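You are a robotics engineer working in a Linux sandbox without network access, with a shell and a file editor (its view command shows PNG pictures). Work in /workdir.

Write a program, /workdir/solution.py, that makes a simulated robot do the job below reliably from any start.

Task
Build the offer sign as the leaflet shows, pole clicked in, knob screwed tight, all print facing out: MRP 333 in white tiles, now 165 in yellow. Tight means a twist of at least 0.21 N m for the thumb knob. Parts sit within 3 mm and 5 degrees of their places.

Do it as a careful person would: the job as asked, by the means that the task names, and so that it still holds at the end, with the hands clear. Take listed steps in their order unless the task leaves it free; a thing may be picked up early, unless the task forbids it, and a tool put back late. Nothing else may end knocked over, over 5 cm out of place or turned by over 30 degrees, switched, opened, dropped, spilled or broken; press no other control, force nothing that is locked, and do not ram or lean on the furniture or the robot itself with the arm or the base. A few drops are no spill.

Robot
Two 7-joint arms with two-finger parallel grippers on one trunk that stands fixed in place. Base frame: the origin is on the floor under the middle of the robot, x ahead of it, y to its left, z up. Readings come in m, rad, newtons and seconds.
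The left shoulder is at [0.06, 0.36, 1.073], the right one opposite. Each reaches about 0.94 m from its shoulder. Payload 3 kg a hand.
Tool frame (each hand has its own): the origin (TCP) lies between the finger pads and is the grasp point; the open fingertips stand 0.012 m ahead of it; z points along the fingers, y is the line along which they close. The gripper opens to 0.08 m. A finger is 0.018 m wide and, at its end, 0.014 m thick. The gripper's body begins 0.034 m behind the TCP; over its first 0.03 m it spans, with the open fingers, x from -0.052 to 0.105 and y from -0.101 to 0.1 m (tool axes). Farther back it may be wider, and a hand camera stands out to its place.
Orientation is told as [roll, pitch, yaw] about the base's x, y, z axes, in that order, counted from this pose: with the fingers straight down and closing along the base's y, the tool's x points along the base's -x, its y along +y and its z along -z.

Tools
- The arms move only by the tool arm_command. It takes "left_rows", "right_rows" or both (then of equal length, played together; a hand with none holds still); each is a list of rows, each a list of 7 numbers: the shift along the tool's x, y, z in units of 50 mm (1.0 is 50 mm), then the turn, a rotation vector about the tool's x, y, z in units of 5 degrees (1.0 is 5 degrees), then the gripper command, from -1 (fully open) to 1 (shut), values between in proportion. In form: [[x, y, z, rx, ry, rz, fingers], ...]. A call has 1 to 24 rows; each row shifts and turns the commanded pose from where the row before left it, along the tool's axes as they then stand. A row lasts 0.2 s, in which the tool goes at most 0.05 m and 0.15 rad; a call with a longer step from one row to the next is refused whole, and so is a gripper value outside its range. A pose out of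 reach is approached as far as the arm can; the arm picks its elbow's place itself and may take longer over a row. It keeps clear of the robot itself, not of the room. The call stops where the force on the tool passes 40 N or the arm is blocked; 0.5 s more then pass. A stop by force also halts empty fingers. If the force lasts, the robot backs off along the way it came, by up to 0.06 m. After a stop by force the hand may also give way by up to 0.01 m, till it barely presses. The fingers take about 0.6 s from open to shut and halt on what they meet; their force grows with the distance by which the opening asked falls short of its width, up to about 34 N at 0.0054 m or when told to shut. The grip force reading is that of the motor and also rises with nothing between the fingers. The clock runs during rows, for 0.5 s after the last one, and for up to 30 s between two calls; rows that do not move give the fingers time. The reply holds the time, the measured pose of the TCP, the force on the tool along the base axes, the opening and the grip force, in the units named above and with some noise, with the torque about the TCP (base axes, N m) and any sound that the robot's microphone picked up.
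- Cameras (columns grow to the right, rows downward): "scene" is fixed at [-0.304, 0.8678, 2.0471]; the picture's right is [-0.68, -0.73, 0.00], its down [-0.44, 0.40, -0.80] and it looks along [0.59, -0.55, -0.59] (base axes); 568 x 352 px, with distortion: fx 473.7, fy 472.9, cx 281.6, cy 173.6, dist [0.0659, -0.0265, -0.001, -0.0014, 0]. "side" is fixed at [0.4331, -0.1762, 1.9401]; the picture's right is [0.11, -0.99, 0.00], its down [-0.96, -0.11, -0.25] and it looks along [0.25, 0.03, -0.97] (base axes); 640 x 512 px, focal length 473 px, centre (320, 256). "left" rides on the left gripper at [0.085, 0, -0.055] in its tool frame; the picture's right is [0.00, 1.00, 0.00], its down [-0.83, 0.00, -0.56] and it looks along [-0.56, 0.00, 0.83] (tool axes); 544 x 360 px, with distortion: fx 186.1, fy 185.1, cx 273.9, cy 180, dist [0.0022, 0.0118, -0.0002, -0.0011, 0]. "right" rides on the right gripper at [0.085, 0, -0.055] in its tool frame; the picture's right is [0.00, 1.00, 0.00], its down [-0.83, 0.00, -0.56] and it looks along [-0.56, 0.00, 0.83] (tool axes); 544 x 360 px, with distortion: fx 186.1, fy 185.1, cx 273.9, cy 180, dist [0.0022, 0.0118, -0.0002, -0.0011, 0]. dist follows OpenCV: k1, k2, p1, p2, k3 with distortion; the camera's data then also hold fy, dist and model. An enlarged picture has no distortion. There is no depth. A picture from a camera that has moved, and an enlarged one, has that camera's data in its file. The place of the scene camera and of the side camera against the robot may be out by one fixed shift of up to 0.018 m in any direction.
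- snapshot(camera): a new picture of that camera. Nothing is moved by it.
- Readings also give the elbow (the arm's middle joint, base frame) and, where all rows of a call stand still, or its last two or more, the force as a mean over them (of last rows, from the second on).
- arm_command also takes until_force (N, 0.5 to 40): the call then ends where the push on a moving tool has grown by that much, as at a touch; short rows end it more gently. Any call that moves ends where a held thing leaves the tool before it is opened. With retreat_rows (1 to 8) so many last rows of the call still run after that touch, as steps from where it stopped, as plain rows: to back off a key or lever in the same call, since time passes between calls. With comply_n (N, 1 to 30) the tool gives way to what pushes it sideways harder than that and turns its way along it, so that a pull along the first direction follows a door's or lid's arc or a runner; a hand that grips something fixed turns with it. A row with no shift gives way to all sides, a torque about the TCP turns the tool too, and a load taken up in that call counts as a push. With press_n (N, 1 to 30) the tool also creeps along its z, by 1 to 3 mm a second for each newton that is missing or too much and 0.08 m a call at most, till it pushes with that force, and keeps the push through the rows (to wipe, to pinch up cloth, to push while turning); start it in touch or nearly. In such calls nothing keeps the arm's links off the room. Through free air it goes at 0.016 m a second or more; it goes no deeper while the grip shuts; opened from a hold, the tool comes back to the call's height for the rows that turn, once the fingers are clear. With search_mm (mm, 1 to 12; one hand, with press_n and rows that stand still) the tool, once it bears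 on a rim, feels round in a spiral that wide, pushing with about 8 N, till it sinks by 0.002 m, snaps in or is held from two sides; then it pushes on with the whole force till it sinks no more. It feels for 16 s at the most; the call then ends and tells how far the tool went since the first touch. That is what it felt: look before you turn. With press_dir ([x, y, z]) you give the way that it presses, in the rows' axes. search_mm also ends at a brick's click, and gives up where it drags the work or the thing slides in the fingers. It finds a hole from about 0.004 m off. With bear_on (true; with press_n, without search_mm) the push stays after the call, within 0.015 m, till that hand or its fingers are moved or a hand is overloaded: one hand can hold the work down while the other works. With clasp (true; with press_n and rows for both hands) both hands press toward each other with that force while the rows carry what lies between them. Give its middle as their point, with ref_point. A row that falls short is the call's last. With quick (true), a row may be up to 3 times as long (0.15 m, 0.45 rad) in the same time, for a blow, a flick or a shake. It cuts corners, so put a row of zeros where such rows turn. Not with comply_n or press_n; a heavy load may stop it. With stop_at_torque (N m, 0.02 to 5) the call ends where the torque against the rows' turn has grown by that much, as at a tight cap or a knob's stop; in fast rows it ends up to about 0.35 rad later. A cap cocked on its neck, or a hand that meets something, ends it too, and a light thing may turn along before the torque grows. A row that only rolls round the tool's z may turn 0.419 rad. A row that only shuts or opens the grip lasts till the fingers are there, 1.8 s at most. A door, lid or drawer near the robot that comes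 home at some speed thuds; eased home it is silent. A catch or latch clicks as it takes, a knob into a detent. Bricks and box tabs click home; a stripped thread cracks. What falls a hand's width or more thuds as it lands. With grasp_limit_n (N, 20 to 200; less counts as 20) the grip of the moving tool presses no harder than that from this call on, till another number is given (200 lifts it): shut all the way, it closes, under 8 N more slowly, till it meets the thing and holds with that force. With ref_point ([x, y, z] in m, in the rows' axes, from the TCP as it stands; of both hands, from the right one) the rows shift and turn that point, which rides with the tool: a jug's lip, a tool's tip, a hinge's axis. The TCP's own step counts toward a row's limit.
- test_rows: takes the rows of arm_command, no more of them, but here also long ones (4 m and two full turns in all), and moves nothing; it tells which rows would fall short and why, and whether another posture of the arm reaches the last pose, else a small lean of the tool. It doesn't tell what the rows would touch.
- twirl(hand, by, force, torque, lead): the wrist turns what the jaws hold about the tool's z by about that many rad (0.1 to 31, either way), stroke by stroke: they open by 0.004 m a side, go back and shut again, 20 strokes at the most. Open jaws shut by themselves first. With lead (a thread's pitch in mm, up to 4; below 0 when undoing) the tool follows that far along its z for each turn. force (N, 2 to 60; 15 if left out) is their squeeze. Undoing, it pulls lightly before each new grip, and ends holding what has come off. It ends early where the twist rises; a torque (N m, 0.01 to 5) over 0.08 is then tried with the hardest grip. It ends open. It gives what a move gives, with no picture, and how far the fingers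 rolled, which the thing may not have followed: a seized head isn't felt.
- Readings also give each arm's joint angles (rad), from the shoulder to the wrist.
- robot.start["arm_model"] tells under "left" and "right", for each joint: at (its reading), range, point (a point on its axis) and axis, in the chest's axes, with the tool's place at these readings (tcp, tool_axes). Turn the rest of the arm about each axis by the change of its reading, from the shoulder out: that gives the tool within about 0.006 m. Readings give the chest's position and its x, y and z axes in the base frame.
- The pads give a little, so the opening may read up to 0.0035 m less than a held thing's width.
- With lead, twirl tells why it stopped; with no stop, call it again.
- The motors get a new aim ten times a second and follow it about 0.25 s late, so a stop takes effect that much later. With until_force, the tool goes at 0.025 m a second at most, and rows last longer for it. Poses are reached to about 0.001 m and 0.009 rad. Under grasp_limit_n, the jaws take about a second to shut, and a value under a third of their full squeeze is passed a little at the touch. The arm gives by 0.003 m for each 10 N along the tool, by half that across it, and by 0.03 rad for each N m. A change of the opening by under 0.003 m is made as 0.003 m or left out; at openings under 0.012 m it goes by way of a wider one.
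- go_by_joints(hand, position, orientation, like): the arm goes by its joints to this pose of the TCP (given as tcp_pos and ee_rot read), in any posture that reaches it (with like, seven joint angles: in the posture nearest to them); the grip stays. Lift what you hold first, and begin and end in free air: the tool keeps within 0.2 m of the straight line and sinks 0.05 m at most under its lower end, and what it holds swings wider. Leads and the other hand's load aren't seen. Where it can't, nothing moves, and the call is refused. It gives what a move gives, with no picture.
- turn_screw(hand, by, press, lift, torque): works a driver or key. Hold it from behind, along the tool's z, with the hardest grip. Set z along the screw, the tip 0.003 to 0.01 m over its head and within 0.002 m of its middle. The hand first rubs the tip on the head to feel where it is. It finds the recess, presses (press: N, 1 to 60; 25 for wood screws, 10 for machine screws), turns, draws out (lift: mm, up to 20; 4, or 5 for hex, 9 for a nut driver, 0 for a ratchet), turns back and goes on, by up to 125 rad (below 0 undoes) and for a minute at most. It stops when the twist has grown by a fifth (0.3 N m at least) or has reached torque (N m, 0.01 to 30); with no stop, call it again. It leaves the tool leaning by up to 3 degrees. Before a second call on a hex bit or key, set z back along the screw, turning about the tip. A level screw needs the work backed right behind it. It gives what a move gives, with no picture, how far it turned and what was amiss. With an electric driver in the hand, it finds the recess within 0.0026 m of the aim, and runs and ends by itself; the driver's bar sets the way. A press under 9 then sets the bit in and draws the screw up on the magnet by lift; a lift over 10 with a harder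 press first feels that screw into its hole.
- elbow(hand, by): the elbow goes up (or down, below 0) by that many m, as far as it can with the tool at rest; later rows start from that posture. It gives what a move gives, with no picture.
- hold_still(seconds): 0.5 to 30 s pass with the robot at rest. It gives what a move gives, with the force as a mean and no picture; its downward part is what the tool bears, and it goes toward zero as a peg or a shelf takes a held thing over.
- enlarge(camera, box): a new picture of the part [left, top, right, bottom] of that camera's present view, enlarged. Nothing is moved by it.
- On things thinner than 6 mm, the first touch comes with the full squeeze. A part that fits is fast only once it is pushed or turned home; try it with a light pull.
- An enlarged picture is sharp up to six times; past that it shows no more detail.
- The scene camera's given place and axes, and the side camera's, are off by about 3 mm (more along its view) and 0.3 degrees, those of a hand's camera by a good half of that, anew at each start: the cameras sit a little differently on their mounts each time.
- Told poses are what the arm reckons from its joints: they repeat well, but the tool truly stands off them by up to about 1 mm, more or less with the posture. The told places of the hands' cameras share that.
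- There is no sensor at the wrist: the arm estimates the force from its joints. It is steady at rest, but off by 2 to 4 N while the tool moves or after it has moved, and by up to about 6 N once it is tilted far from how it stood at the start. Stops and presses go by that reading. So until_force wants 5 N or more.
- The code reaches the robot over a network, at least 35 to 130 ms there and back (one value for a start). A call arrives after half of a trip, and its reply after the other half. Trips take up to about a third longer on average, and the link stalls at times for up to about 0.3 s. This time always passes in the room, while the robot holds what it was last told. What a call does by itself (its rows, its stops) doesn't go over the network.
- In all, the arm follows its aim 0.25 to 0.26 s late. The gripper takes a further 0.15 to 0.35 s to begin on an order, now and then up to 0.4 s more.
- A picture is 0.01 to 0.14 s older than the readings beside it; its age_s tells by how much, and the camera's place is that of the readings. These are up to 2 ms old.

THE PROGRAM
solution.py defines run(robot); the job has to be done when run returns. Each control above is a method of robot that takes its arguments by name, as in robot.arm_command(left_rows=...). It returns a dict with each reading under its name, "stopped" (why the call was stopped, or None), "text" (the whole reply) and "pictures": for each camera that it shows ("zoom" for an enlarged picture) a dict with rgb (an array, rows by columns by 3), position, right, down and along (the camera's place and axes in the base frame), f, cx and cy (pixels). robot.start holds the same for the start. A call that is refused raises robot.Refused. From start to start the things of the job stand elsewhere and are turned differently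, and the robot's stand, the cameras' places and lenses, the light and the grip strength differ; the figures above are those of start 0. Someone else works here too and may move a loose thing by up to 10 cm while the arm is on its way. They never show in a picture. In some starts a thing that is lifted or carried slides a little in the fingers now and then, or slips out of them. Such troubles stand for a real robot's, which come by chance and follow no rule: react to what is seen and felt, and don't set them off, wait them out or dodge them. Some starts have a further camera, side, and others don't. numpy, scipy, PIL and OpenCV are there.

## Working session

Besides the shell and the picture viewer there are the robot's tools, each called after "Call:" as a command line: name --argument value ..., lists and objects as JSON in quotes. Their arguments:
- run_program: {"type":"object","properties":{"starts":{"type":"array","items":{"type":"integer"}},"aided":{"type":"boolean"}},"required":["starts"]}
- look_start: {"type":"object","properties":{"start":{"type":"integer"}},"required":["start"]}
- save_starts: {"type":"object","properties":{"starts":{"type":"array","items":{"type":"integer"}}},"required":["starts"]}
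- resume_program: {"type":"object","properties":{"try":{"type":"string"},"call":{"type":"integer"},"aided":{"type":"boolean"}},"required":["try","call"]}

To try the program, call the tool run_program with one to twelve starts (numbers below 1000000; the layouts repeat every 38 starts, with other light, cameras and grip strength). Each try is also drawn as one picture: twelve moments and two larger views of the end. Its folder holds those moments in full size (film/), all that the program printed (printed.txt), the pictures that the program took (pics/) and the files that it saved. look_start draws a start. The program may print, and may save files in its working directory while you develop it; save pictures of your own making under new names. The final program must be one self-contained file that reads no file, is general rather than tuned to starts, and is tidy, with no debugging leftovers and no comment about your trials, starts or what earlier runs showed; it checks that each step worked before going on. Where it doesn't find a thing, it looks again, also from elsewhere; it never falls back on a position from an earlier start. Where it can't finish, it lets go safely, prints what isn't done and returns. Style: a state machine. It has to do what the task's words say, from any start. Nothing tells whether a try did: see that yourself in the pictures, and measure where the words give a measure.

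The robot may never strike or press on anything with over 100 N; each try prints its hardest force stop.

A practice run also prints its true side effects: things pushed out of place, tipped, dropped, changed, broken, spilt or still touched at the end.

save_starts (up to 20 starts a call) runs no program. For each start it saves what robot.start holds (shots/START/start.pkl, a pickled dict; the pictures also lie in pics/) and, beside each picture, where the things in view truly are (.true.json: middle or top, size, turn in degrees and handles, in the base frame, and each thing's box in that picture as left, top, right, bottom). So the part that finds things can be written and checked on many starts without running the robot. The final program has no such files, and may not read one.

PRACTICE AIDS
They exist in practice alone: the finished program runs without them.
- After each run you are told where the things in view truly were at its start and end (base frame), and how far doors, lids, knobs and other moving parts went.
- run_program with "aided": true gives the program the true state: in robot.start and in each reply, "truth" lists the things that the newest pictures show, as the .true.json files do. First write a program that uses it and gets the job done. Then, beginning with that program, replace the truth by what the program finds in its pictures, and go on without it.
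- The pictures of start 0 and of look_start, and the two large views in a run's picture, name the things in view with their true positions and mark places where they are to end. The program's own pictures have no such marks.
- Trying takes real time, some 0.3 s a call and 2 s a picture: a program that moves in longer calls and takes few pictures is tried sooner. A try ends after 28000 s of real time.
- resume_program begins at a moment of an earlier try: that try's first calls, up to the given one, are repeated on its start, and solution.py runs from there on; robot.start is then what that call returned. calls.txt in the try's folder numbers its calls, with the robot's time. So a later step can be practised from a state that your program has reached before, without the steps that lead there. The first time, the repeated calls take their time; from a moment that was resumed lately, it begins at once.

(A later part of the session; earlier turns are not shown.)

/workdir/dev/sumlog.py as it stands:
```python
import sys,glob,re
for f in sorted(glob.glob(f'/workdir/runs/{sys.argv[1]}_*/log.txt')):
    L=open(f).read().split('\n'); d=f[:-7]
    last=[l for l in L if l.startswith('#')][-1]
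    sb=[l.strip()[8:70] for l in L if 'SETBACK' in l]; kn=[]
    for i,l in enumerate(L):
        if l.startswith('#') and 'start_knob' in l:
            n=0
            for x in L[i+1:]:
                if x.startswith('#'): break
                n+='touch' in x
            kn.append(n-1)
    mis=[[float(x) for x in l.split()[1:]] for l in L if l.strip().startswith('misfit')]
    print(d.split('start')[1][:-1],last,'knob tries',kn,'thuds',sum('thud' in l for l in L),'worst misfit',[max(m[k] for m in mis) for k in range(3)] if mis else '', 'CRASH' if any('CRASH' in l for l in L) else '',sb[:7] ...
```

```bash
cd /workdir && wc -l src/* && python3 dev/sumlog.py 038 | cut -c1-220 | head -150
```

```text
    13 src/00_head.py
    99 src/10_geometry.py
   173 src/20_shape.py
   220 src/30_parts.py
   335 src/40_vision.py
   163 src/43_fallen.py
    44 src/45_digits.py
   289 src/50_arm.py
   322 src/60_world.py
    97 src/65_grips.py
   266 src/67_plans.py
   328 src/70_eyes.py
   474 src/90_job.py
  2823 total
156 #539 932s/1388s finish  knob tries [5] thuds 0 worst misfit [1.4, 1.0, 1.0]  []  The sign is built.
160 #602 953s/1440s finish  knob tries [6, 5, 6] thuds 0 worst misfit [2.0, 0.6, 2.7]  ['the knob did not catch on the stud', 'the knob did not catch on the stud']  The sign is built.
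161 #253 617s/1079s finish  knob tries [] thuds 1 worst misfit [0.2, 0.5, 0.8]  ['the foot is not where it was']  Not done: frame on the pole; knob screwed tight; y
163 #783 1300s/1717s finish  knob tries [5, 6, 6, 6, 4] thuds 1 worst misfit [1.3, 0.6, 1.3]  ['the right arm was stopped: stopped in row 4 (right hand): the ', 'the knob did not catch on the stud', 'the knob did not cat
165 #488 885s/1294s finish  knob tries [2] thuds 0 worst misfit [2.9, 1.4, 1.1]  []  The sign is built.
167 #249 508s/1114s finish  knob tries [] thuds 0 worst misfit [0.7, -0.2, 0.9]  ['the right arm was stopped: stopped in row 1 (right hand): the ', 'the right arm was stopped: stopped in row 9 (right hand): the ', 'the r
169 #775 1144s/1606s finish  knob tries [6, 4, 6, 5, 3] thuds 0 worst misfit [1.0, 0.7, 1.4]  ['the knob did not catch on the stud', 'the knob did not catch on the stud', 'the knob did not catch on the stud', 'the knob d
170 #603 1022s/1447s finish  knob tries [5, 5, 2] thuds 0 worst misfit [1.8, 0.8, 1.4]  ['the fingers met something over the frame', 'the knob did not catch on the stud', 'the knob did not catch on the stud']  The sign i
173 #451 790s/1214s finish  knob tries [1] thuds 0 worst misfit [2.0, 0.6, 1.1]  ['the frame is not where it was']  The sign is built.
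174 #217 615s/1091s finish  knob tries [] thuds 0 worst misfit [1.3, -0.6, 1.2]  ['the right arm was stopped: stopped in row 3 (right hand): the ']  Not done: frame on the pole; knob screwed tight; y
176 #452 785s/1249s finish  knob tries [1] thuds 0 worst misfit [2.5, 1.0, 1.2]  []  The sign is built.
177 #679 1142s/1618s finish  knob tries [5, 1] thuds 0 worst misfit [2.4, 0.8, 1.2]  ['the knob did not catch on the stud', 'the left arm was stopped: stopped in row 4 (left hand): the he', 'the yellow tile does not sit 
```

```bash
cd /workdir && cat src/90_job.py
```

```text
# ---------------------------------------------------------------------------
# The job: a state machine.  Each state does one thing and gives the next one.
# ---------------------------------------------------------------------------

NOW_PRICE, MRP = "165", "333"
SETBACKS_PER_STEP, MOVES_PER_STEP, MOST_DRAGS = 12, 20, 4

Step = namedtuple("Step", "name seat digit")


class Job:
    def __init__(self, robot):
        self.arms = [Arm(robot, "left"), Arm(robot, "right")]
        self.world = world = World(self.arms)
        self.eyes = Eyes(world)
        self.steps = [
            Step("pole clicked into the foot", Seat(world.foot, POLE, at(POLE_IN_FOOT), 36.0), None),
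            Step("frame on the pole", Seat(world.pole, FRAME, at(FRAME_ON_POLE), 57.2, tip=SLEEVE_MOUTH), None),
            Step("knob screwed tight", Seat(world.frame, KNOB, at(KNOB_ON_FRAME), 7.6), None),
            *[Step(f"yellow {digit} in the now row", Seat(world.frame, YELLOW_TILE, at(place), SLOT_DEPTH), digit)
              for digit, place in zip(NOW_PRICE, YELLOW_SLOTS)],
            *[Step(f"white {digit} in the MRP row", Seat(world.frame, WHITE_TILE, at(place), SLOT_DEPTH), digit)
              for digit, place in zip(MRP, WHITE_SLOTS)],
            Step("name plate in the frame", Seat(world.frame, PLATE, at(PLATE_SLOT), SLOT_DEPTH), None),
            Step("disc in the frame", Seat(world.frame, DISC, at(DISC_SLOT), SLOT_DEPTH), None)]
        self.step = self.move = self.pull = self.trying = self.taken_at = self.taken_from = None
        self.foot_placed = self.knob_sought = False
        self.setbacks, self.moves, self.misfits, self.drags = Counter(), Counter(), Counter(), 0

    def run(self):
        state = self.calibrate
        while state:
            try:
                state = state()
            except (Setback, ArithmeticError, ValueError) as setback:
                print(f"Setback: {setback}.")
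                self.world.foot.sure &= not isinstance(setback, Bump)
                state = self.after_setback(state)
        undone = [step.name for step in self.steps if not self.done(step)]
        print("Not done: " + "; ".join(undone) + "." if undone else "The sign is built.")

    def after_setback(self, state):
        if state == self.finish:
            return None
        if state == self.give_up:
            return self.finish
        self.setbacks[self.step] += 1
        return self.give_up if self.setbacks[self.step] > SETBACKS_PER_STEP + 2 else self.recover

    def done(self, step):
        part = self.world.occupant(step.seat)
        return bool(part and part.fast)

    def candidates(self, step):
        """The parts that may go into a step's seat."""
        taken = [other.seat for other in self.steps if other is not step]
        return [thing for thing in self.world.things
                if thing.shape is step.seat.shape and thing.digit == step.digit and thing.seat not in taken]

    # Getting ready

    def calibrate(self):
        for arm in self.arms:
            for _ in range(4):
                if arm.calibrate():
                    break
                arm.go(nudged(arm.aim, (-0.04, 0.03 * arm.handedness, 0.01)))
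        return self.choose

    def choose(self):
        """Decides what comes next."""
        world, self.trying = self.world, None
        if not world.station.known:
            return self.survey
        world.true_up()
        self.step = next((step for step in self.steps if not self.done(step)), None)
        parts = self.candidates(self.step) if self.step else []
        for thing in (world.rack, world.holder, world.foot, world.frame, *parts):
            if not thing.root.sure:
                return partial(self.search, thing.root)
        if any(world.load_of(arm) for arm in self.arms):
            self.replan()
            return self.carry
        if self.step is None:
            return self.inspect
        if world.occupant(self.step.seat):
            return self.secure
        if not all(self.candidates(step) for step in self.steps):
            return self.read_tiles
        if not self.foot_placed and self.drags < MOST_DRAGS:
            return self.plan_pull
        return self.plan_move

    def plan_move(self):
        """Plans for a fallen part first."""
        world, seat, parts = self.world, self.step.seat, self.candidates(self.step)
        parts = [part for part in parts if part.fallen] or parts
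        self.moves[self.step] += 1
        if self.moves[self.step] > MOVES_PER_STEP:
            return self.give_up
        self.move = (next_move(world, parts, seat) or clearing_move(world, parts, seat)
                     or fishing_move(world, parts[0], self.eyes.chance))
        if not self.move:
            parts[0].root.sure = False
            raise Setback(f"no hand can bring the {parts[0].name} to its place")
        return self.approach

    def replan(self):
        """Plans anew for the part in the hand, as it now sits there.  Gives whether it goes to another place."""
        move = self.move
        if move.seat and move.part.shape is self.step.seat.shape:
            self.move = next_move(self.world, [move.part], self.step.seat) or move._replace(seat=None)
        return not self.move.seat or not near(*(each.seat.goal(each.offset) for each in (move, self.move)), 5 * MM, 5 * DEG)

    def survey(self):
        self.eyes.survey()
        return self.choose

    def search(self, thing):
        world = self.world
        seats = (self.move.seat, self.taken_from) if self.move and thing is self.move.part else ()
        if any(self.eyes.look_in(thing, seat) for seat in seats
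               if seat and seat.base is not world.station and not world.occupant(seat)):
            return self.choose
        if self.eyes.hunt(thing):
            thing.sightings += [thing.middle] * thing.fallen
        elif thing.sightings and self.setbacks[self.step] < SETBACKS_PER_STEP / 2:
            thing.sightings = []
        else:
            print(f"The {thing.name} is nowhere to be seen.")
            return self.give_up
        return self.choose

    def read_tiles(self):
        for slant in (42, 54, 32):
            self.eyes.read_tiles(slant)
            if all(tile.digit for tile in self.world.tiles):
                break
        if not all(self.candidates(step) for step in self.steps):
            self.world.rack.sure = False
            raise Setback("a digit is missing from the rack")
        return self.choose

    def plan_pull(self):
        """Draws the foot nearer, if the hands could not build the sign where it stands."""
        world, foot = self.world, self.world.foot
        if not self.knob_sought:
            self.knob_sought = True
            self.eyes.hunt(world.knob, 10)
        trials = []
        for pull in foot_pulls(world)[:16]:
            move = Relay(world, foot, [], [world.bare_place(FOOT, nudged(foot.pose, pull))], GRIPS[FOOT]).first_move()
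            if move or not pull.any():
                trials.append((self.rehearse(pull), pull, move))
                if trials[-1][0] == 0:
                    break
        if not trials:
            raise Setback("the foot cannot be brought within reach")
        _, self.pull, self.move = min(trials, key=lambda trial: trial[0])
        self.foot_placed = not self.pull.any()
        return self.choose if self.foot_placed else self.approach

    def rehearse(self, pull):
        """How many steps could not be planned once the foot is pulled so far."""
        world, failures = self.world, 0
        with world.supposing():
            world.foot.pose = nudged(world.foot.pose, pull)
            for step in self.steps:
                while not world.occupant(step.seat):
                    parts = self.candidates(step)
                    move = next_move(world, parts, step.seat, makeshift=False) if parts[0].known else None
                    if move:
                        world.set_in(move.part, move.seat, move.offset)
                    else:
                        failures += parts[0].known
                        world.set_in(parts[0], step.seat, step.seat.offsets[0])
        return failures

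    # Moving a part

    def approach(self):
        """Comes over the part and measures it from ever nearer."""
        _, arm, part, each, _, _ = self.move
        self.trying = part.pose @ each.pose
        self.eyes.travel(arm, arm.within_reach(drawn_back(part.pose @ each.pose, 0.06), 0.01))
        arm.set_opening(each.opening)
        self.eyes.observe(arm, part)
        if part.digit and not part.fallen:
            if read_digit(part.shape, part.pose, arm.look_at(part.corners)) not in (part.digit, None):
                part.root.sure = False
                raise Setback(f"the {part.name} bears another digit")
        arm.go(arm.within_reach(drawn_back(part.pose @ each.pose, 0.018), 0.003), stride=0.015, until_force=15)
        self.eyes.observe(arm, part, 0.5)
        return self.grasp

    def lower_fingers(self, arm, end, feel):
        """Lowers the open fingers to a pose, or to a touch just short of it.  Gives whether they got there."""
        start = drawn_back(end, 0.012 + feel)
        arm.settle(start)
        down = unit((end - start)[:3, 3])
        if not arm.creep(down * (down @ (end - arm.pose)[:3, 3]), 8, stride=0.002 if feel else 0.004):
            return True
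        there = distance(arm.pose, end) < max(3 * MM, feel + 1.2 * MM)
        if not (there and feel):
            arm.creep(-down * (MM if there else 6 * MM))
        return there

    def grasp(self):
        """Lowers the fingers round the part and takes it.  In a narrow gap they try a little to each side."""
        _, arm, part, each, _, _ = self.move
        target = part.pose @ each.pose
        asides = (0, 0.7, -0.7, 0) if each.opening - each.width < 6 * MM else (0,)
        if not any(self.lower_fingers(arm, drawn_back(target @ at((0, aside, 0)), -each.feel), each.feel) for aside in asides):
            part.root.sure = False
            raise Setback(f"the fingers met something over the {part.name}")
        arm.grip = each
        arm.set_opening(0.0)
        if arm.empty() or self.move.seat and not arm.holds():
            part.root.sure = False
            raise Setback(f"the fingers did not close on the {part.name}")
        if part is self.world.foot:
            return self.drag
        self.taken_at, self.taken_from, part.sightings = arm.pose, part.seat, []
        lift, miss = part.lift, (invert(arm.pose) @ target)[:3, 3]
        part.attach(arm, shift(miss[0], 0, miss[2]) @ invert(each.pose))
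        arm.heard_snap = False
        if arm.creep(lift * EZ, 30, stride=0.006):
            raise Setback(f"the {part.name} did not come free")
        return self.carry

    def drag(self):
        """Draws the foot over the table.  It lags behind the fingers, so it is looked for anew."""
        arm, foot = self.move.arm, self.world.foot
        start, self.drags = arm.pose, self.drags + 1
        arm.creep(self.pull + 5 * MM * unit(self.pull), 30, stride=0.006)
        foot.pose = nudged(foot.pose, (arm.pose - start)[:3, 3] * (1, 1, 0))
        arm.set_opening(self.move.grip.opening)
        arm.creep(0.05 * EZ, stride=0.02)
        foot.sure = False
        return self.choose

    def tool_goal(self, height):
        """The pose of the tool that holds the part so far above the end of its seat."""
        move = self.move
        return raised(move.seat.goal(move.offset), height) @ invert(move.part.offset)

    def carry(self):
        _, arm, part, _, seat, _ = self.move
        if not seat:
            return self.lay_down
        self.trying = self.tool_goal(0.0)
        self.eyes.travel(arm, arm.within_reach(self.tool_goal(seat.entry + 0.015), 0.003))
        if not arm.holds():
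            raise Setback(f"the {part.name} has left the fingers")
        return self.align

    def align(self):
        """Measures the seat and the part in the hand, and brings the one right over the other."""
        _, arm, part, each, seat, _ = self.move
        base, views = seat.base, [arm.look_at(part.corners, 0.01)]
        if base is not self.world.station:
            both = [*views, arm.look_at(base.edges_near(seat.mouth, 0.11))]
            self.eyes.require(base, both, self.eyes.sway(base, 0.6))
            if self.eyes.hidden(base, both) or part.shape is not FRAME and (not each.short or self.setbacks[self.step]):
                views += filter(None, [self.eyes.side_view(arm, seat)])
            if part.shape is KNOB:
                self.eyes.centre_on_stud([*views, both[1]])
        before = part.corners
        self.eyes.observe_load(arm, views)
        if np.abs(part.corners - before).max() > 5 * MM and self.replan():
            return self.carry
        goal = self.tool_goal(seat.entry + 0.004)
        arm.go(goal, stride=0.008)
        arm.settle(goal, carry(part.offset, seat.tip))
        return self.start_knob if seat.shape is KNOB and base is self.world.frame else self.insert

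    def height(self):
        """How far the held part is above the end of its seat."""
        move = self.move
        return carry(move.part.pose, move.seat.tip)[2] - carry(move.seat.goal(move.offset), move.seat.tip)[2]

    def insert(self):
        """Lowers the part into its seat.  The frame feels its way on if it lands on the rim."""
        _, arm, part, each, seat, _ = self.move
        end = min(each.short, seat.entry)
        beyond = 0.0 if end else 4 * MM
        arm.creep((end - beyond - self.height()) * EZ, 7 if part.shape in (KNOB, *TILES) else 12, stride=0.0025)
        if self.height() > end + 3 * MM and part.shape is FRAME:
            arm.press(9, search_mm=4)
            arm.ease()
        if self.height() > end + (10 if seat.base in (self.world.station, self.world.foot) else 3) * MM:
            raise Setback(f"the {part.name} did not go in")
        return self.click if seat.base is self.world.foot else self.release

    def start_knob(self):
        """Sets the knob on the stud, and tries with a light pull whether the thread has taken it."""
        _, arm, part, _, seat, _ = self.move
        for aside in [np.zeros(3), *(2 * MM * turn(EZ, angle * DEG)[:3, 0] for angle in (0, 120, 240, 60, 180, 300))]:
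            arm.settle(nudged(self.tool_goal(seat.entry + 0.004), aside), carry(part.offset, seat.tip))
            arm.creep(((KNOB_LOOSE - 4) * MM - self.height()) * EZ, 7, stride=0.0025)
            if arm.creep(5 * MM * EZ, 6, stride=MM):
                return self.release
        raise Setback("the knob did not catch on the stud")

    def click(self):
        """Presses the pole until its catch is heard."""
        arm = self.move.arm
        for extra in (4, 7, 9, 9):
            if not arm.heard_snap:
                arm.press(30)
            if not arm.heard_snap:
                arm.creep(-0.008 * EZ, extra, stride=0.001)
            arm.ease()
        if not arm.heard_snap:
            raise Setback("the pole did not click")
        return self.release

    def release(self):
        _, arm, part, each, seat, offset = self.move
        arm.set_opening(each.width + RELEASE)
        self.world.set_in(part, seat, offset)
        arm.rise()
        return self.secure if seat is self.step.seat else self.choose

    def lay_down(self):
        """Lays the part on a free spot of the table, to be looked for and taken anew."""
        arm = self.move.arm
        self.trying = laying_stand(self.world, arm)
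        self.eyes.travel(arm, self.trying)
        self.let_go(arm)
        return self.choose

    def let_go(self, arm):
        """Lowers what the hand holds until it touches, and leaves it there."""
        part = self.world.load_of(arm)
        if arm.empty() or not arm.creep((TABLE_TOP - arm.pose[2, 3]) * EZ, 7):
            raise Setback(f"the {part.name} could not be set down")
        arm.open_a_little()
        part.lose()
        arm.rise(0.04)

    # Making a part fast

    def secure(self):
        """Chooses how to make the part in the seat fast.  One that keeps sitting badly is put in anew."""
        seat = self.step.seat
        part = self.world.occupant(seat)
        if part.shape is KNOB:
            return self.tighten
        if self.misfits[seat] >= 2:
            self.misfits[seat] = 0
            self.move = next_move(self.world, [part], seat)
            if self.move:
                return self.approach
        return self.press_home if part.shape in TILES or part.shape in CARDS and self.misfits[seat] else self.verify

    def tighten(self):
        """Runs the knob down with a light grip, then tightens it with a firm one."""
        world, seat = self.world, self.step.seat
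        knob = world.occupant(seat)
        arm, stand = twirl_stand(self.arms, seat.goal(knob.offset))
        self.eyes.travel(arm, arm.within_reach(raised(stand, 0.03), 0.006))
        arm.set_opening(0.046)
        view = arm.look_at(knob.corners, 0.02)
        self.eyes.require(world.frame, [view, arm.look_at(world.frame.corners)], self.eyes.sway(world.frame, 0.6))
        knob.offset = raised(seat.offsets[0], KNOB_LOOSE * MM / 2)
        self.eyes.require(knob, [view], freedoms(move=(1, 1, 4)))
        stand = nudged(stand, carry(knob.pose, (0, 0, KNOB_GRASP * MM)) - stand[:3, 3])
        arm.settle(raised(stand, 0.012))
        if arm.creep(stand[:3, 3] - arm.pose[:3, 3], 8):
            raise Setback("the fingers met something over the knob")
        for _ in range(3):
            if arm.twirl(20, 15, 0.3):
                break
        stops_felt = 0
        for _ in range(6):
            stops_felt += arm.twirl(0.8, 60, 0.4)
            if stops_felt == 2:
                break
        arm.set_opening(0.046)
        arm.rise()
        if stops_felt < 2:
            raise Setback("the knob did not come tight")
        return self.verify

    def press_home(self):
        """Pushes a card to the end of its slot with the shut fingertips."""
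        arm, stand = pressing_stand(self.world, self.world.occupant(self.step.seat))
        self.eyes.travel(arm, arm.within_reach(raised(stand, 0.028), 0.003))
        arm.set_opening(0.0)
        arm.go(raised(stand, 0.014), stride=0.008)
        arm.creep(-0.018 * EZ, 12, stride=0.003)
        arm.rise()
        arm.set_opening(0.046)
        return self.verify

    def verify(self):
        """Looks whether the part sits home."""
        seat, eyes = self.step.seat, self.eyes
        part = self.world.occupant(seat)
        part.offset = seat.nearest(part.offset)
        view = eyes.view_of(part)
        eyes.measure(seat.base, [view], eyes.sway(seat.base, 0.5))
        eyes.require(part, [view], freedoms(move=(1.5, 1.5, 3), rotation=(1.5, 1.5, 1)))
        aside, above, angle = seat.misfit(part.offset)
        if aside > 3.5 * MM or above > 2.5 * MM or angle > 4.5 * DEG:
            self.misfits[seat] += 1
            raise Setback(f"the {part.name} does not sit home")
        part.fast = True
        return self.choose

    def inspect(self):
        """Looks from the front whether all is still in the sign."""
        world, eyes = self.world, self.eyes
        sign = world.family(world.frame.root)
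        arm = eyes.stand_over(np.vstack([thing.corners for thing in sign[2:]]), 0.24, 50, hidden=sign)
        eyes.observe(arm, world.frame)
        for step in self.steps[3:]:
            card = world.occupant(step.seat)
            card.fast = eyes.measure(card, [arm.look_at(card.corners, 0.015)], eyes.sway(card))
            if not card.fast:
                raise Setback(f"the {card.name} does not show in the sign")
        return self.finish

    # Setbacks and the end

    def recover(self):
        """Takes stock of the hands and draws them up, clear of the work."""
        world = self.world
        for arm in self.arms:
            arm.read(arm.call("hold_still", seconds=0.5))
            arm.aim, part = arm.pose, world.load_of(arm)
            if part and arm.empty():
                self.write_off(part)
            elif part and not arm.holds():
                self.move = self.move._replace(seat=None)
            elif not part and arm.opening == 0 and not arm.empty():
                arm.open_a_little()
            for _ in range(6):
                if world.room(arm, arm.pose, arm.gap) > 8 * MM or arm.creep(0.012 * EZ, 20, stride=0.006):
                    break
        if self.trying is not None:
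            self.move.arm.failures.append(self.trying)
        return self.give_up if self.setbacks[self.step] > SETBACKS_PER_STEP else self.choose

    def write_off(self, part):
        """A part that has left the fingers is taken to lie below them, a little way back."""
        back = (self.taken_at - part.base.pose)[:3, 3]
        x, y, _ = part.middle + unit(back) * min(np.linalg.norm(back), 0.06)
        part.lose()
        top = relief(self.world.bodies(part), list(product(x + np.arange(-0.04, 0.05, 0.01), y + np.arange(-0.04, 0.05, 0.01))))
        part.pose, self.trying = shift(x, y, top.max()) @ ways_to_rest(part.shape)[0], self.taken_at

    def give_up(self):
        """Sets down what a hand still holds, if it can on a free spot."""
        for arm in filter(self.world.load_of, self.arms):
            with suppress(Setback):
                self.eyes.travel(arm, laying_stand(self.world, arm))
            self.let_go(arm)
        return self.finish

    def finish(self):
        """Takes the hands clear of the work."""
        for arm in self.arms:
            try:
                self.eyes.park(arm)
            except Setback:
                arm.creep(0.06 * EZ, 20, stride=0.01)


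def run(robot):
    Job(robot).run()
```

```bash
cd /workdir && cat src/50_arm.py
```

```text
# ---------------------------------------------------------------------------
# The arms: reach, motion, grip and the hands' cameras.
# ---------------------------------------------------------------------------

class Setback(Exception):
    """A step did not go as it should."""


class NoWay(Setback):
    """An arm cannot get to where it is wanted."""


class Bump(Setback):
    """An arm has met something where its way should have been free."""


DOWN = np.diag([-1.0, 1.0, -1.0, 1.0])
FULL_OPENING, RELEASE = 0.08, 9 * MM
STIFFNESS = 2000.0
SIGHT = 20 * DEG
WRIST_LENGTH, WRIST_OFFSET, UPPER_ARM, FOREARM, ELBOW_CRANK = 0.207, 0.088, 0.3266, 0.3928, 0.215
TWIST_MIDDLE, TWIST_RANGE = 45 * DEG, 155 * DEG


def camera_pose(picture):
    pose = shift(*picture["position"])
    pose[:3, :3] = Rotation.from_matrix(np.c_[picture["right"], picture["down"], picture["along"]]).as_matrix()
    return pose


def swing_of(pose):
    """Rotation vector that swings the fingers from straight down to where they point."""
    return unit(np.cross(-EZ, pose[:3, 2])) * math.acos(min(1.0, max(-1.0, -pose[2, 2])))


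class Arm:
    def __init__(self, robot, side):
        start = robot.start
        self.robot, self.side = robot, side
        self.handedness = 1 if side == "left" else -1
        self.shoulder = np.array(start["chest position"]) + np.array(start["arm_model"][side]["point"][0])
        self.heard_snap, self.grip, self.failures = False, None, []
        self.read(start)
        self.aim, self.opening, self.easy_posture = self.pose, FULL_OPENING, self.joints
        picture = start["pictures"][side]
        self.told_mount = self.mount = invert(self.pose) @ camera_pose(picture)
        self.focal, self.centre = picture["f"], np.array([picture["cx"], picture["cy"]])
        self.picture_size = np.array(picture["rgb"].shape[1::-1])
        self.white = (1.0, 1.0, 1.0)
        self.rest = shift(0.38, self.handedness * 0.5, 1.16) @ DOWN

    def read(self, reply):
        side = self.side
        self.pose = shift(*reply[side + "_tcp_pos"]) @ DOWN
        self.pose[:3, :3] = Rotation.from_euler("xyz", reply[side + "_ee_rot"]).as_matrix() @ DOWN[:3, :3]
        self.gap, self.force = reply[side + "_finger_gap"], np.array(reply[side + "_wrist_force"])
        self.joints = list(reply[side + "_joint angles"])
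        self.heard_snap |= any(line.startswith("heard") and ("snap" in line or "click" in line)
                               for line in reply.get("text", "").splitlines())
        return reply

    def call(self, control, **arguments):
        try:
            return getattr(self.robot, control)(**arguments)
        except self.robot.Refused as refusal:
            raise Setback(f"{control} was refused: {refusal}") from None

    # Reach.  The first four also take stacks of poses.

    def wrist(self, pose):
        """The wrist's two joints: the one on the tool's axis, and the one that the forearm holds."""
        axis = pose[..., :3, 2]
        roll = pose[..., :3, 3] - WRIST_LENGTH * axis
        out = roll - self.shoulder
        return roll, roll - WRIST_OFFSET * unit(out - axis * np.sum(out * axis, axis=-1, keepdims=True))

    def spare_reach(self, pose):
        return UPPER_ARM + FOREARM - np.linalg.norm(self.wrist(pose)[1] - self.shoulder, axis=-1)

    def bearing(self, pose):
        out = pose[..., :3, 3] - WRIST_LENGTH * pose[..., :3, 2] - self.shoulder
        return np.arctan2(out[..., 1], out[..., 0])

    def twist(self, pose):
        """How far the last joint stands from the middle of its range."""
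        yaw = np.arctan2(-pose[..., 1, 0] - pose[..., 0, 1], pose[..., 1, 1] - pose[..., 0, 0])
        return wrapped(yaw - self.bearing(pose) + self.handedness * TWIST_MIDDLE)

    def reaches(self, pose, spare=0.012):
        return self.spare_reach(pose) > spare and abs(self.twist(pose)) < TWIST_RANGE

    def within_reach(self, pose, spare=0.02):
        """The pose, drawn level toward the shoulder as far as need be."""
        inward = unit((self.shoulder - pose[:3, 3]) * (1, 1, 0))
        for _ in range(6):
            pose = nudged(pose, inward * max(spare - self.spare_reach(pose), 0))
        return pose

    def forearm(self, pose):
        """Centres of balls that cover the wrist and the forearm, which bulges to the left."""
        roll, bend = self.wrist(pose)
        for _ in range(2):
            span = min(float(np.linalg.norm(bend - self.shoulder)), UPPER_ARM + FOREARM - 1e-4)
            out = unit(bend - self.shoulder)
            along = (UPPER_ARM ** 2 - FOREARM ** 2 + span ** 2) / (2 * span)
            elbow = self.shoulder + out * along + unit(EZ - out * out[2]) * math.sqrt(max(UPPER_ARM ** 2 - along ** 2, 0))
            ahead = unit(bend - elbow)
            ahead = unit(ahead - ELBOW_CRANK * unit(EZ - ahead * ahead[2]))
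            left = unit(np.cross(ahead, pose[:3, 2]))
            left *= math.copysign(1, left @ np.cross(EZ, ahead))
            bend = roll - WRIST_OFFSET * np.cross(pose[:3, 2], left)
        balls = np.array([(0, 0), (0, 0.07), (0.09, 0.06), (0.16, 0.04), (0.23, 0), (0.3, 0)])
        return np.vstack([roll, bend + balls @ (-ahead, left)])

    # Motion

    def turning(self, start, end):
        """A bound on the angle that the tool turns through on its way."""
        yaws = [self.twist(pose) + self.bearing(pose) for pose in (start, end)]
        swing = float(np.linalg.norm(swing_of(end) - swing_of(start)))
        return swing + abs(yaws[1] - yaws[0]) + 0.3 * abs(self.bearing(end) - self.bearing(start))

    def length(self, start, end):
        """A bound on how far a point of the hand goes on its way."""
        return distance(start, end) + 0.13 * self.turning(start, end)

    def path(self, start, end, shares):
        """Poses on the straight way; the tool turns the way round that its last joint allows."""
        swings, twists = (swing_of(start), swing_of(end)), (self.twist(start), self.twist(end))
        poses = []
        for share in shares:
            pose = shift(*start[:3, 3] + (end[:3, 3] - start[:3, 3]) * share)
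            pose = pose @ turn(swings[0] + (swings[1] - swings[0]) * share)
            twist = twists[0] + (twists[1] - twists[0]) * share
            poses.append(pose @ turn(EZ, twist - self.twist(pose @ DOWN)) @ DOWN)
        return poses

    def follow(self, poses, **options):
        """Runs through the poses, one in each row, and gives the last reply."""
        grip = 1 - 2 * self.opening / FULL_OPENING
        for first in range(0, len(poses), 24):
            batch = poses[first:first + 24]
            steps = [invert(start) @ end for start, end in zip([self.aim, *batch], batch)]
            rows = [[*step[:3, 3] / 0.05, *rotation_between(np.eye(4), step) / (5 * DEG), grip] for step in steps]
            reply = self.read(self.call("arm_command", **{self.side + "_rows": np.array(rows).tolist()}, **options))
            self.aim = batch[-1]
            halted = reply["stopped"] or not near(self.pose, self.aim, 8 * MM, 1.3 * DEG)
            if halted or not near(self.pose, self.aim, 2 * MM, DEG):
                self.aim = self.pose
            if halted:
                break
        return reply

    def move(self, goal, stride, **options):
        """Goes by a straight line, easing in and out."""
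        rows = max(distance(self.aim, goal) / stride, self.turning(self.aim, goal) / 0.125)
        speeds = np.ones(math.ceil(rows + 1e-9))
        if rows > 1.5 and stride > 0.01:
            speeds = np.r_[0.5, np.ones(math.ceil(rows - 1)), 0.5]
        return self.follow(self.path(self.aim, goal, np.cumsum(speeds) / speeds.sum()), **options)

    def go(self, *goals, stride=0.04, **options):
        """A move through free air, from goal to goal; it has to arrive."""
        for goal in goals:
            slack = 1 if goal is goals[-1] else 2.5
            for _ in range(3):
                stopped = self.move(goal, stride, **options)["stopped"]
                if stopped:
                    raise (Setback if self.empty() else Bump)(f"the {self.side} arm was stopped: {stopped}")
                if near(self.pose, goal, slack * 4 * MM, slack * 2.5 * DEG):
                    break
            else:
                raise NoWay(f"the {self.side} arm fell short")

    def contorted(self):
        return max(abs(angle) for angle in self.joints[:6:2]) > 1.9

    def unwind(self):
        """From near its rest, goes there by its joints and takes up its usual posture, if it can."""
        with suppress(Setback):
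            self.read(self.call("go_by_joints", hand=self.side, position=self.rest[:3, 3].tolist(),
                                orientation=[0.0, 0.0, 0.0], like=self.easy_posture))
        self.aim = self.pose

    def creep(self, move, force=None, stride=0.004, **options):
        """Shifts the tool slowly.  With a force it stops at a touch; gives whether it did."""
        rows = math.ceil(np.linalg.norm(move) / stride + 1e-9)
        poses = [nudged(self.aim, np.array(move) * (row + 1) / rows) for row in range(rows)]
        return bool(self.follow(poses, **({"until_force": force} if force else {}), **options)["stopped"])

    def settle(self, goal, point=(0, 0, 0), within=0.35 * MM):
        """Trims the pose until the point, given in tool axes, is where the goal puts it."""
        for _ in range(5):
            rotation = rotation_between(self.pose, goal)
            askew = np.linalg.norm(rotation) > 0.6 * DEG
            if not askew and np.linalg.norm(carry(goal, point) - carry(self.pose, point)) < within:
                break
            rotation = rotation * askew
            miss = carry(goal, point) - carry(nudged(self.pose, rotation=rotation), point)
            self.go(nudged(self.aim, miss, rotation), stride=0.008)

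    def press(self, force, **options):
        """Presses straight down with so many newtons and keeps the push."""
        self.follow([self.aim] * 10, press_n=force, press_dir=(self.pose[:3, :3].T @ -EZ).tolist(), **options)

    def ease(self):
        """Takes back the push that the tool bears down with."""
        for _ in range(3):
            if self.force[2] < 5:
                break
            self.follow([raised(self.aim, self.force[2] / STIFFNESS)])
        self.aim = self.pose

    def rise(self, height=0.028):
        self.go(self.within_reach(raised(self.aim, height), 0.003), stride=0.012)

    def set_opening(self, opening):
        if opening != self.opening:
            self.opening = opening
            self.follow([self.aim])

    def open_a_little(self):
        self.set_opening(min(self.gap + RELEASE, FULL_OPENING))

    def empty(self):
        return self.gap < 1.5 * MM

    def holds(self):
        """Whether the fingers stand as far apart as their grip wants."""
        return abs(self.gap - self.grip.width) < min(2.5 * MM, self.grip.width / 2)

    def twirl(self, angle, squeeze, torque):
        """Screws in what is between the fingers and ends open.  Gives whether the torque was reached."""
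        reply = self.read(self.call("twirl", hand=self.side, by=angle, force=squeeze, torque=torque, lead=THREAD_PITCH))
        self.aim, self.opening = self.pose, self.gap
        return "rose to the torque" in (reply["stopped"] or "")

    # Camera

    def camera(self, pose=None):
        return (self.pose if pose is None else pose) @ self.mount

    def picture(self, left, top, right, bottom):
        """An enlarged View of a part of the camera's picture."""
        box = [int(round(value)) for value in (left, top, right, bottom)]
        picture = self.call("enlarge", camera=self.side, box=box)["pictures"]["zoom"]
        self.pose = camera_pose(picture) @ invert(self.told_mount)
        blockers = [(finger_shape(round(self.gap / MM)), self.pose)]
        return View(picture["rgb"], self.camera(), picture["f"], (picture["cx"], picture["cy"]), blockers, self.white)

    def viewpoint(self, target, span, slant, yaw):
        """The pose from which the camera, slanted from the upright, has the target so far ahead."""
        pose = turn(EZ, yaw) @ turn(EY, SIGHT - slant) @ DOWN
        return nudged(pose, target - carry(pose, self.mount[:3, 3] + span * np.array([-math.sin(SIGHT), 0, math.cos(SIGHT)])))

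    def faces(self, points):
        """Whether most of the points lie within the camera's picture."""
        local = carry(invert(self.camera()), points)
        return np.mean((self.focal * abs(local[:, :2]) < local[:, 2:] * self.picture_size / 2).all(axis=1)) > 0.7

    def look_at(self, points, margin=6 * MM, most=6.0):
        """The closest View that shows the points."""
        local = carry(invert(self.camera()), points)
        depth = np.maximum(local[:, 2:], 0.02)
        pixels, margin = self.centre + self.focal * local[:, :2] / depth, self.focal * margin / depth
        low = np.clip((pixels - margin).min(axis=0), 0, self.picture_size)
        high = np.clip((pixels + margin).max(axis=0), 0, self.picture_size)
        half = self.picture_size / 2 * max(((high - low) / self.picture_size).max(), 1 / most)
        middle = np.clip((low + high) / 2, half, self.picture_size - half)
        return self.picture(*(middle - half), *(middle + half))

    def calibrate(self):
        """Finds how the camera truly sits on the hand, and its white, from the look of the fingers."""
        marks = finger_marks(self.gap)
        views = [self.look_at(carry(self.pose, half), 9 * MM) for half in np.split(marks.points, 2)]
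        for view in views:
            view.blockers = []
        camera = views[0].camera
        match = fit(marks, self.pose, views, freedoms(camera, (3, 3, 5), (0.3, 0.3, 0.3)), pivot=camera[:3, 3], tries=20)
        if match.score < 0.6:
            return False
        self.mount = invert(match.pose) @ camera
        backs = [[(8.8 * MM, side * (self.gap / 2 + 12 * MM), z * MM) for z in range(-3, 7)] for side in (-1, 1)]
        white = np.median([view.sample(view.rgb, view.project(carry(match.pose, back))[0])
                           for view, back in zip(views, backs)], axis=(0, 1))
        self.white = np.maximum(white, 40) / 190
        return True
```

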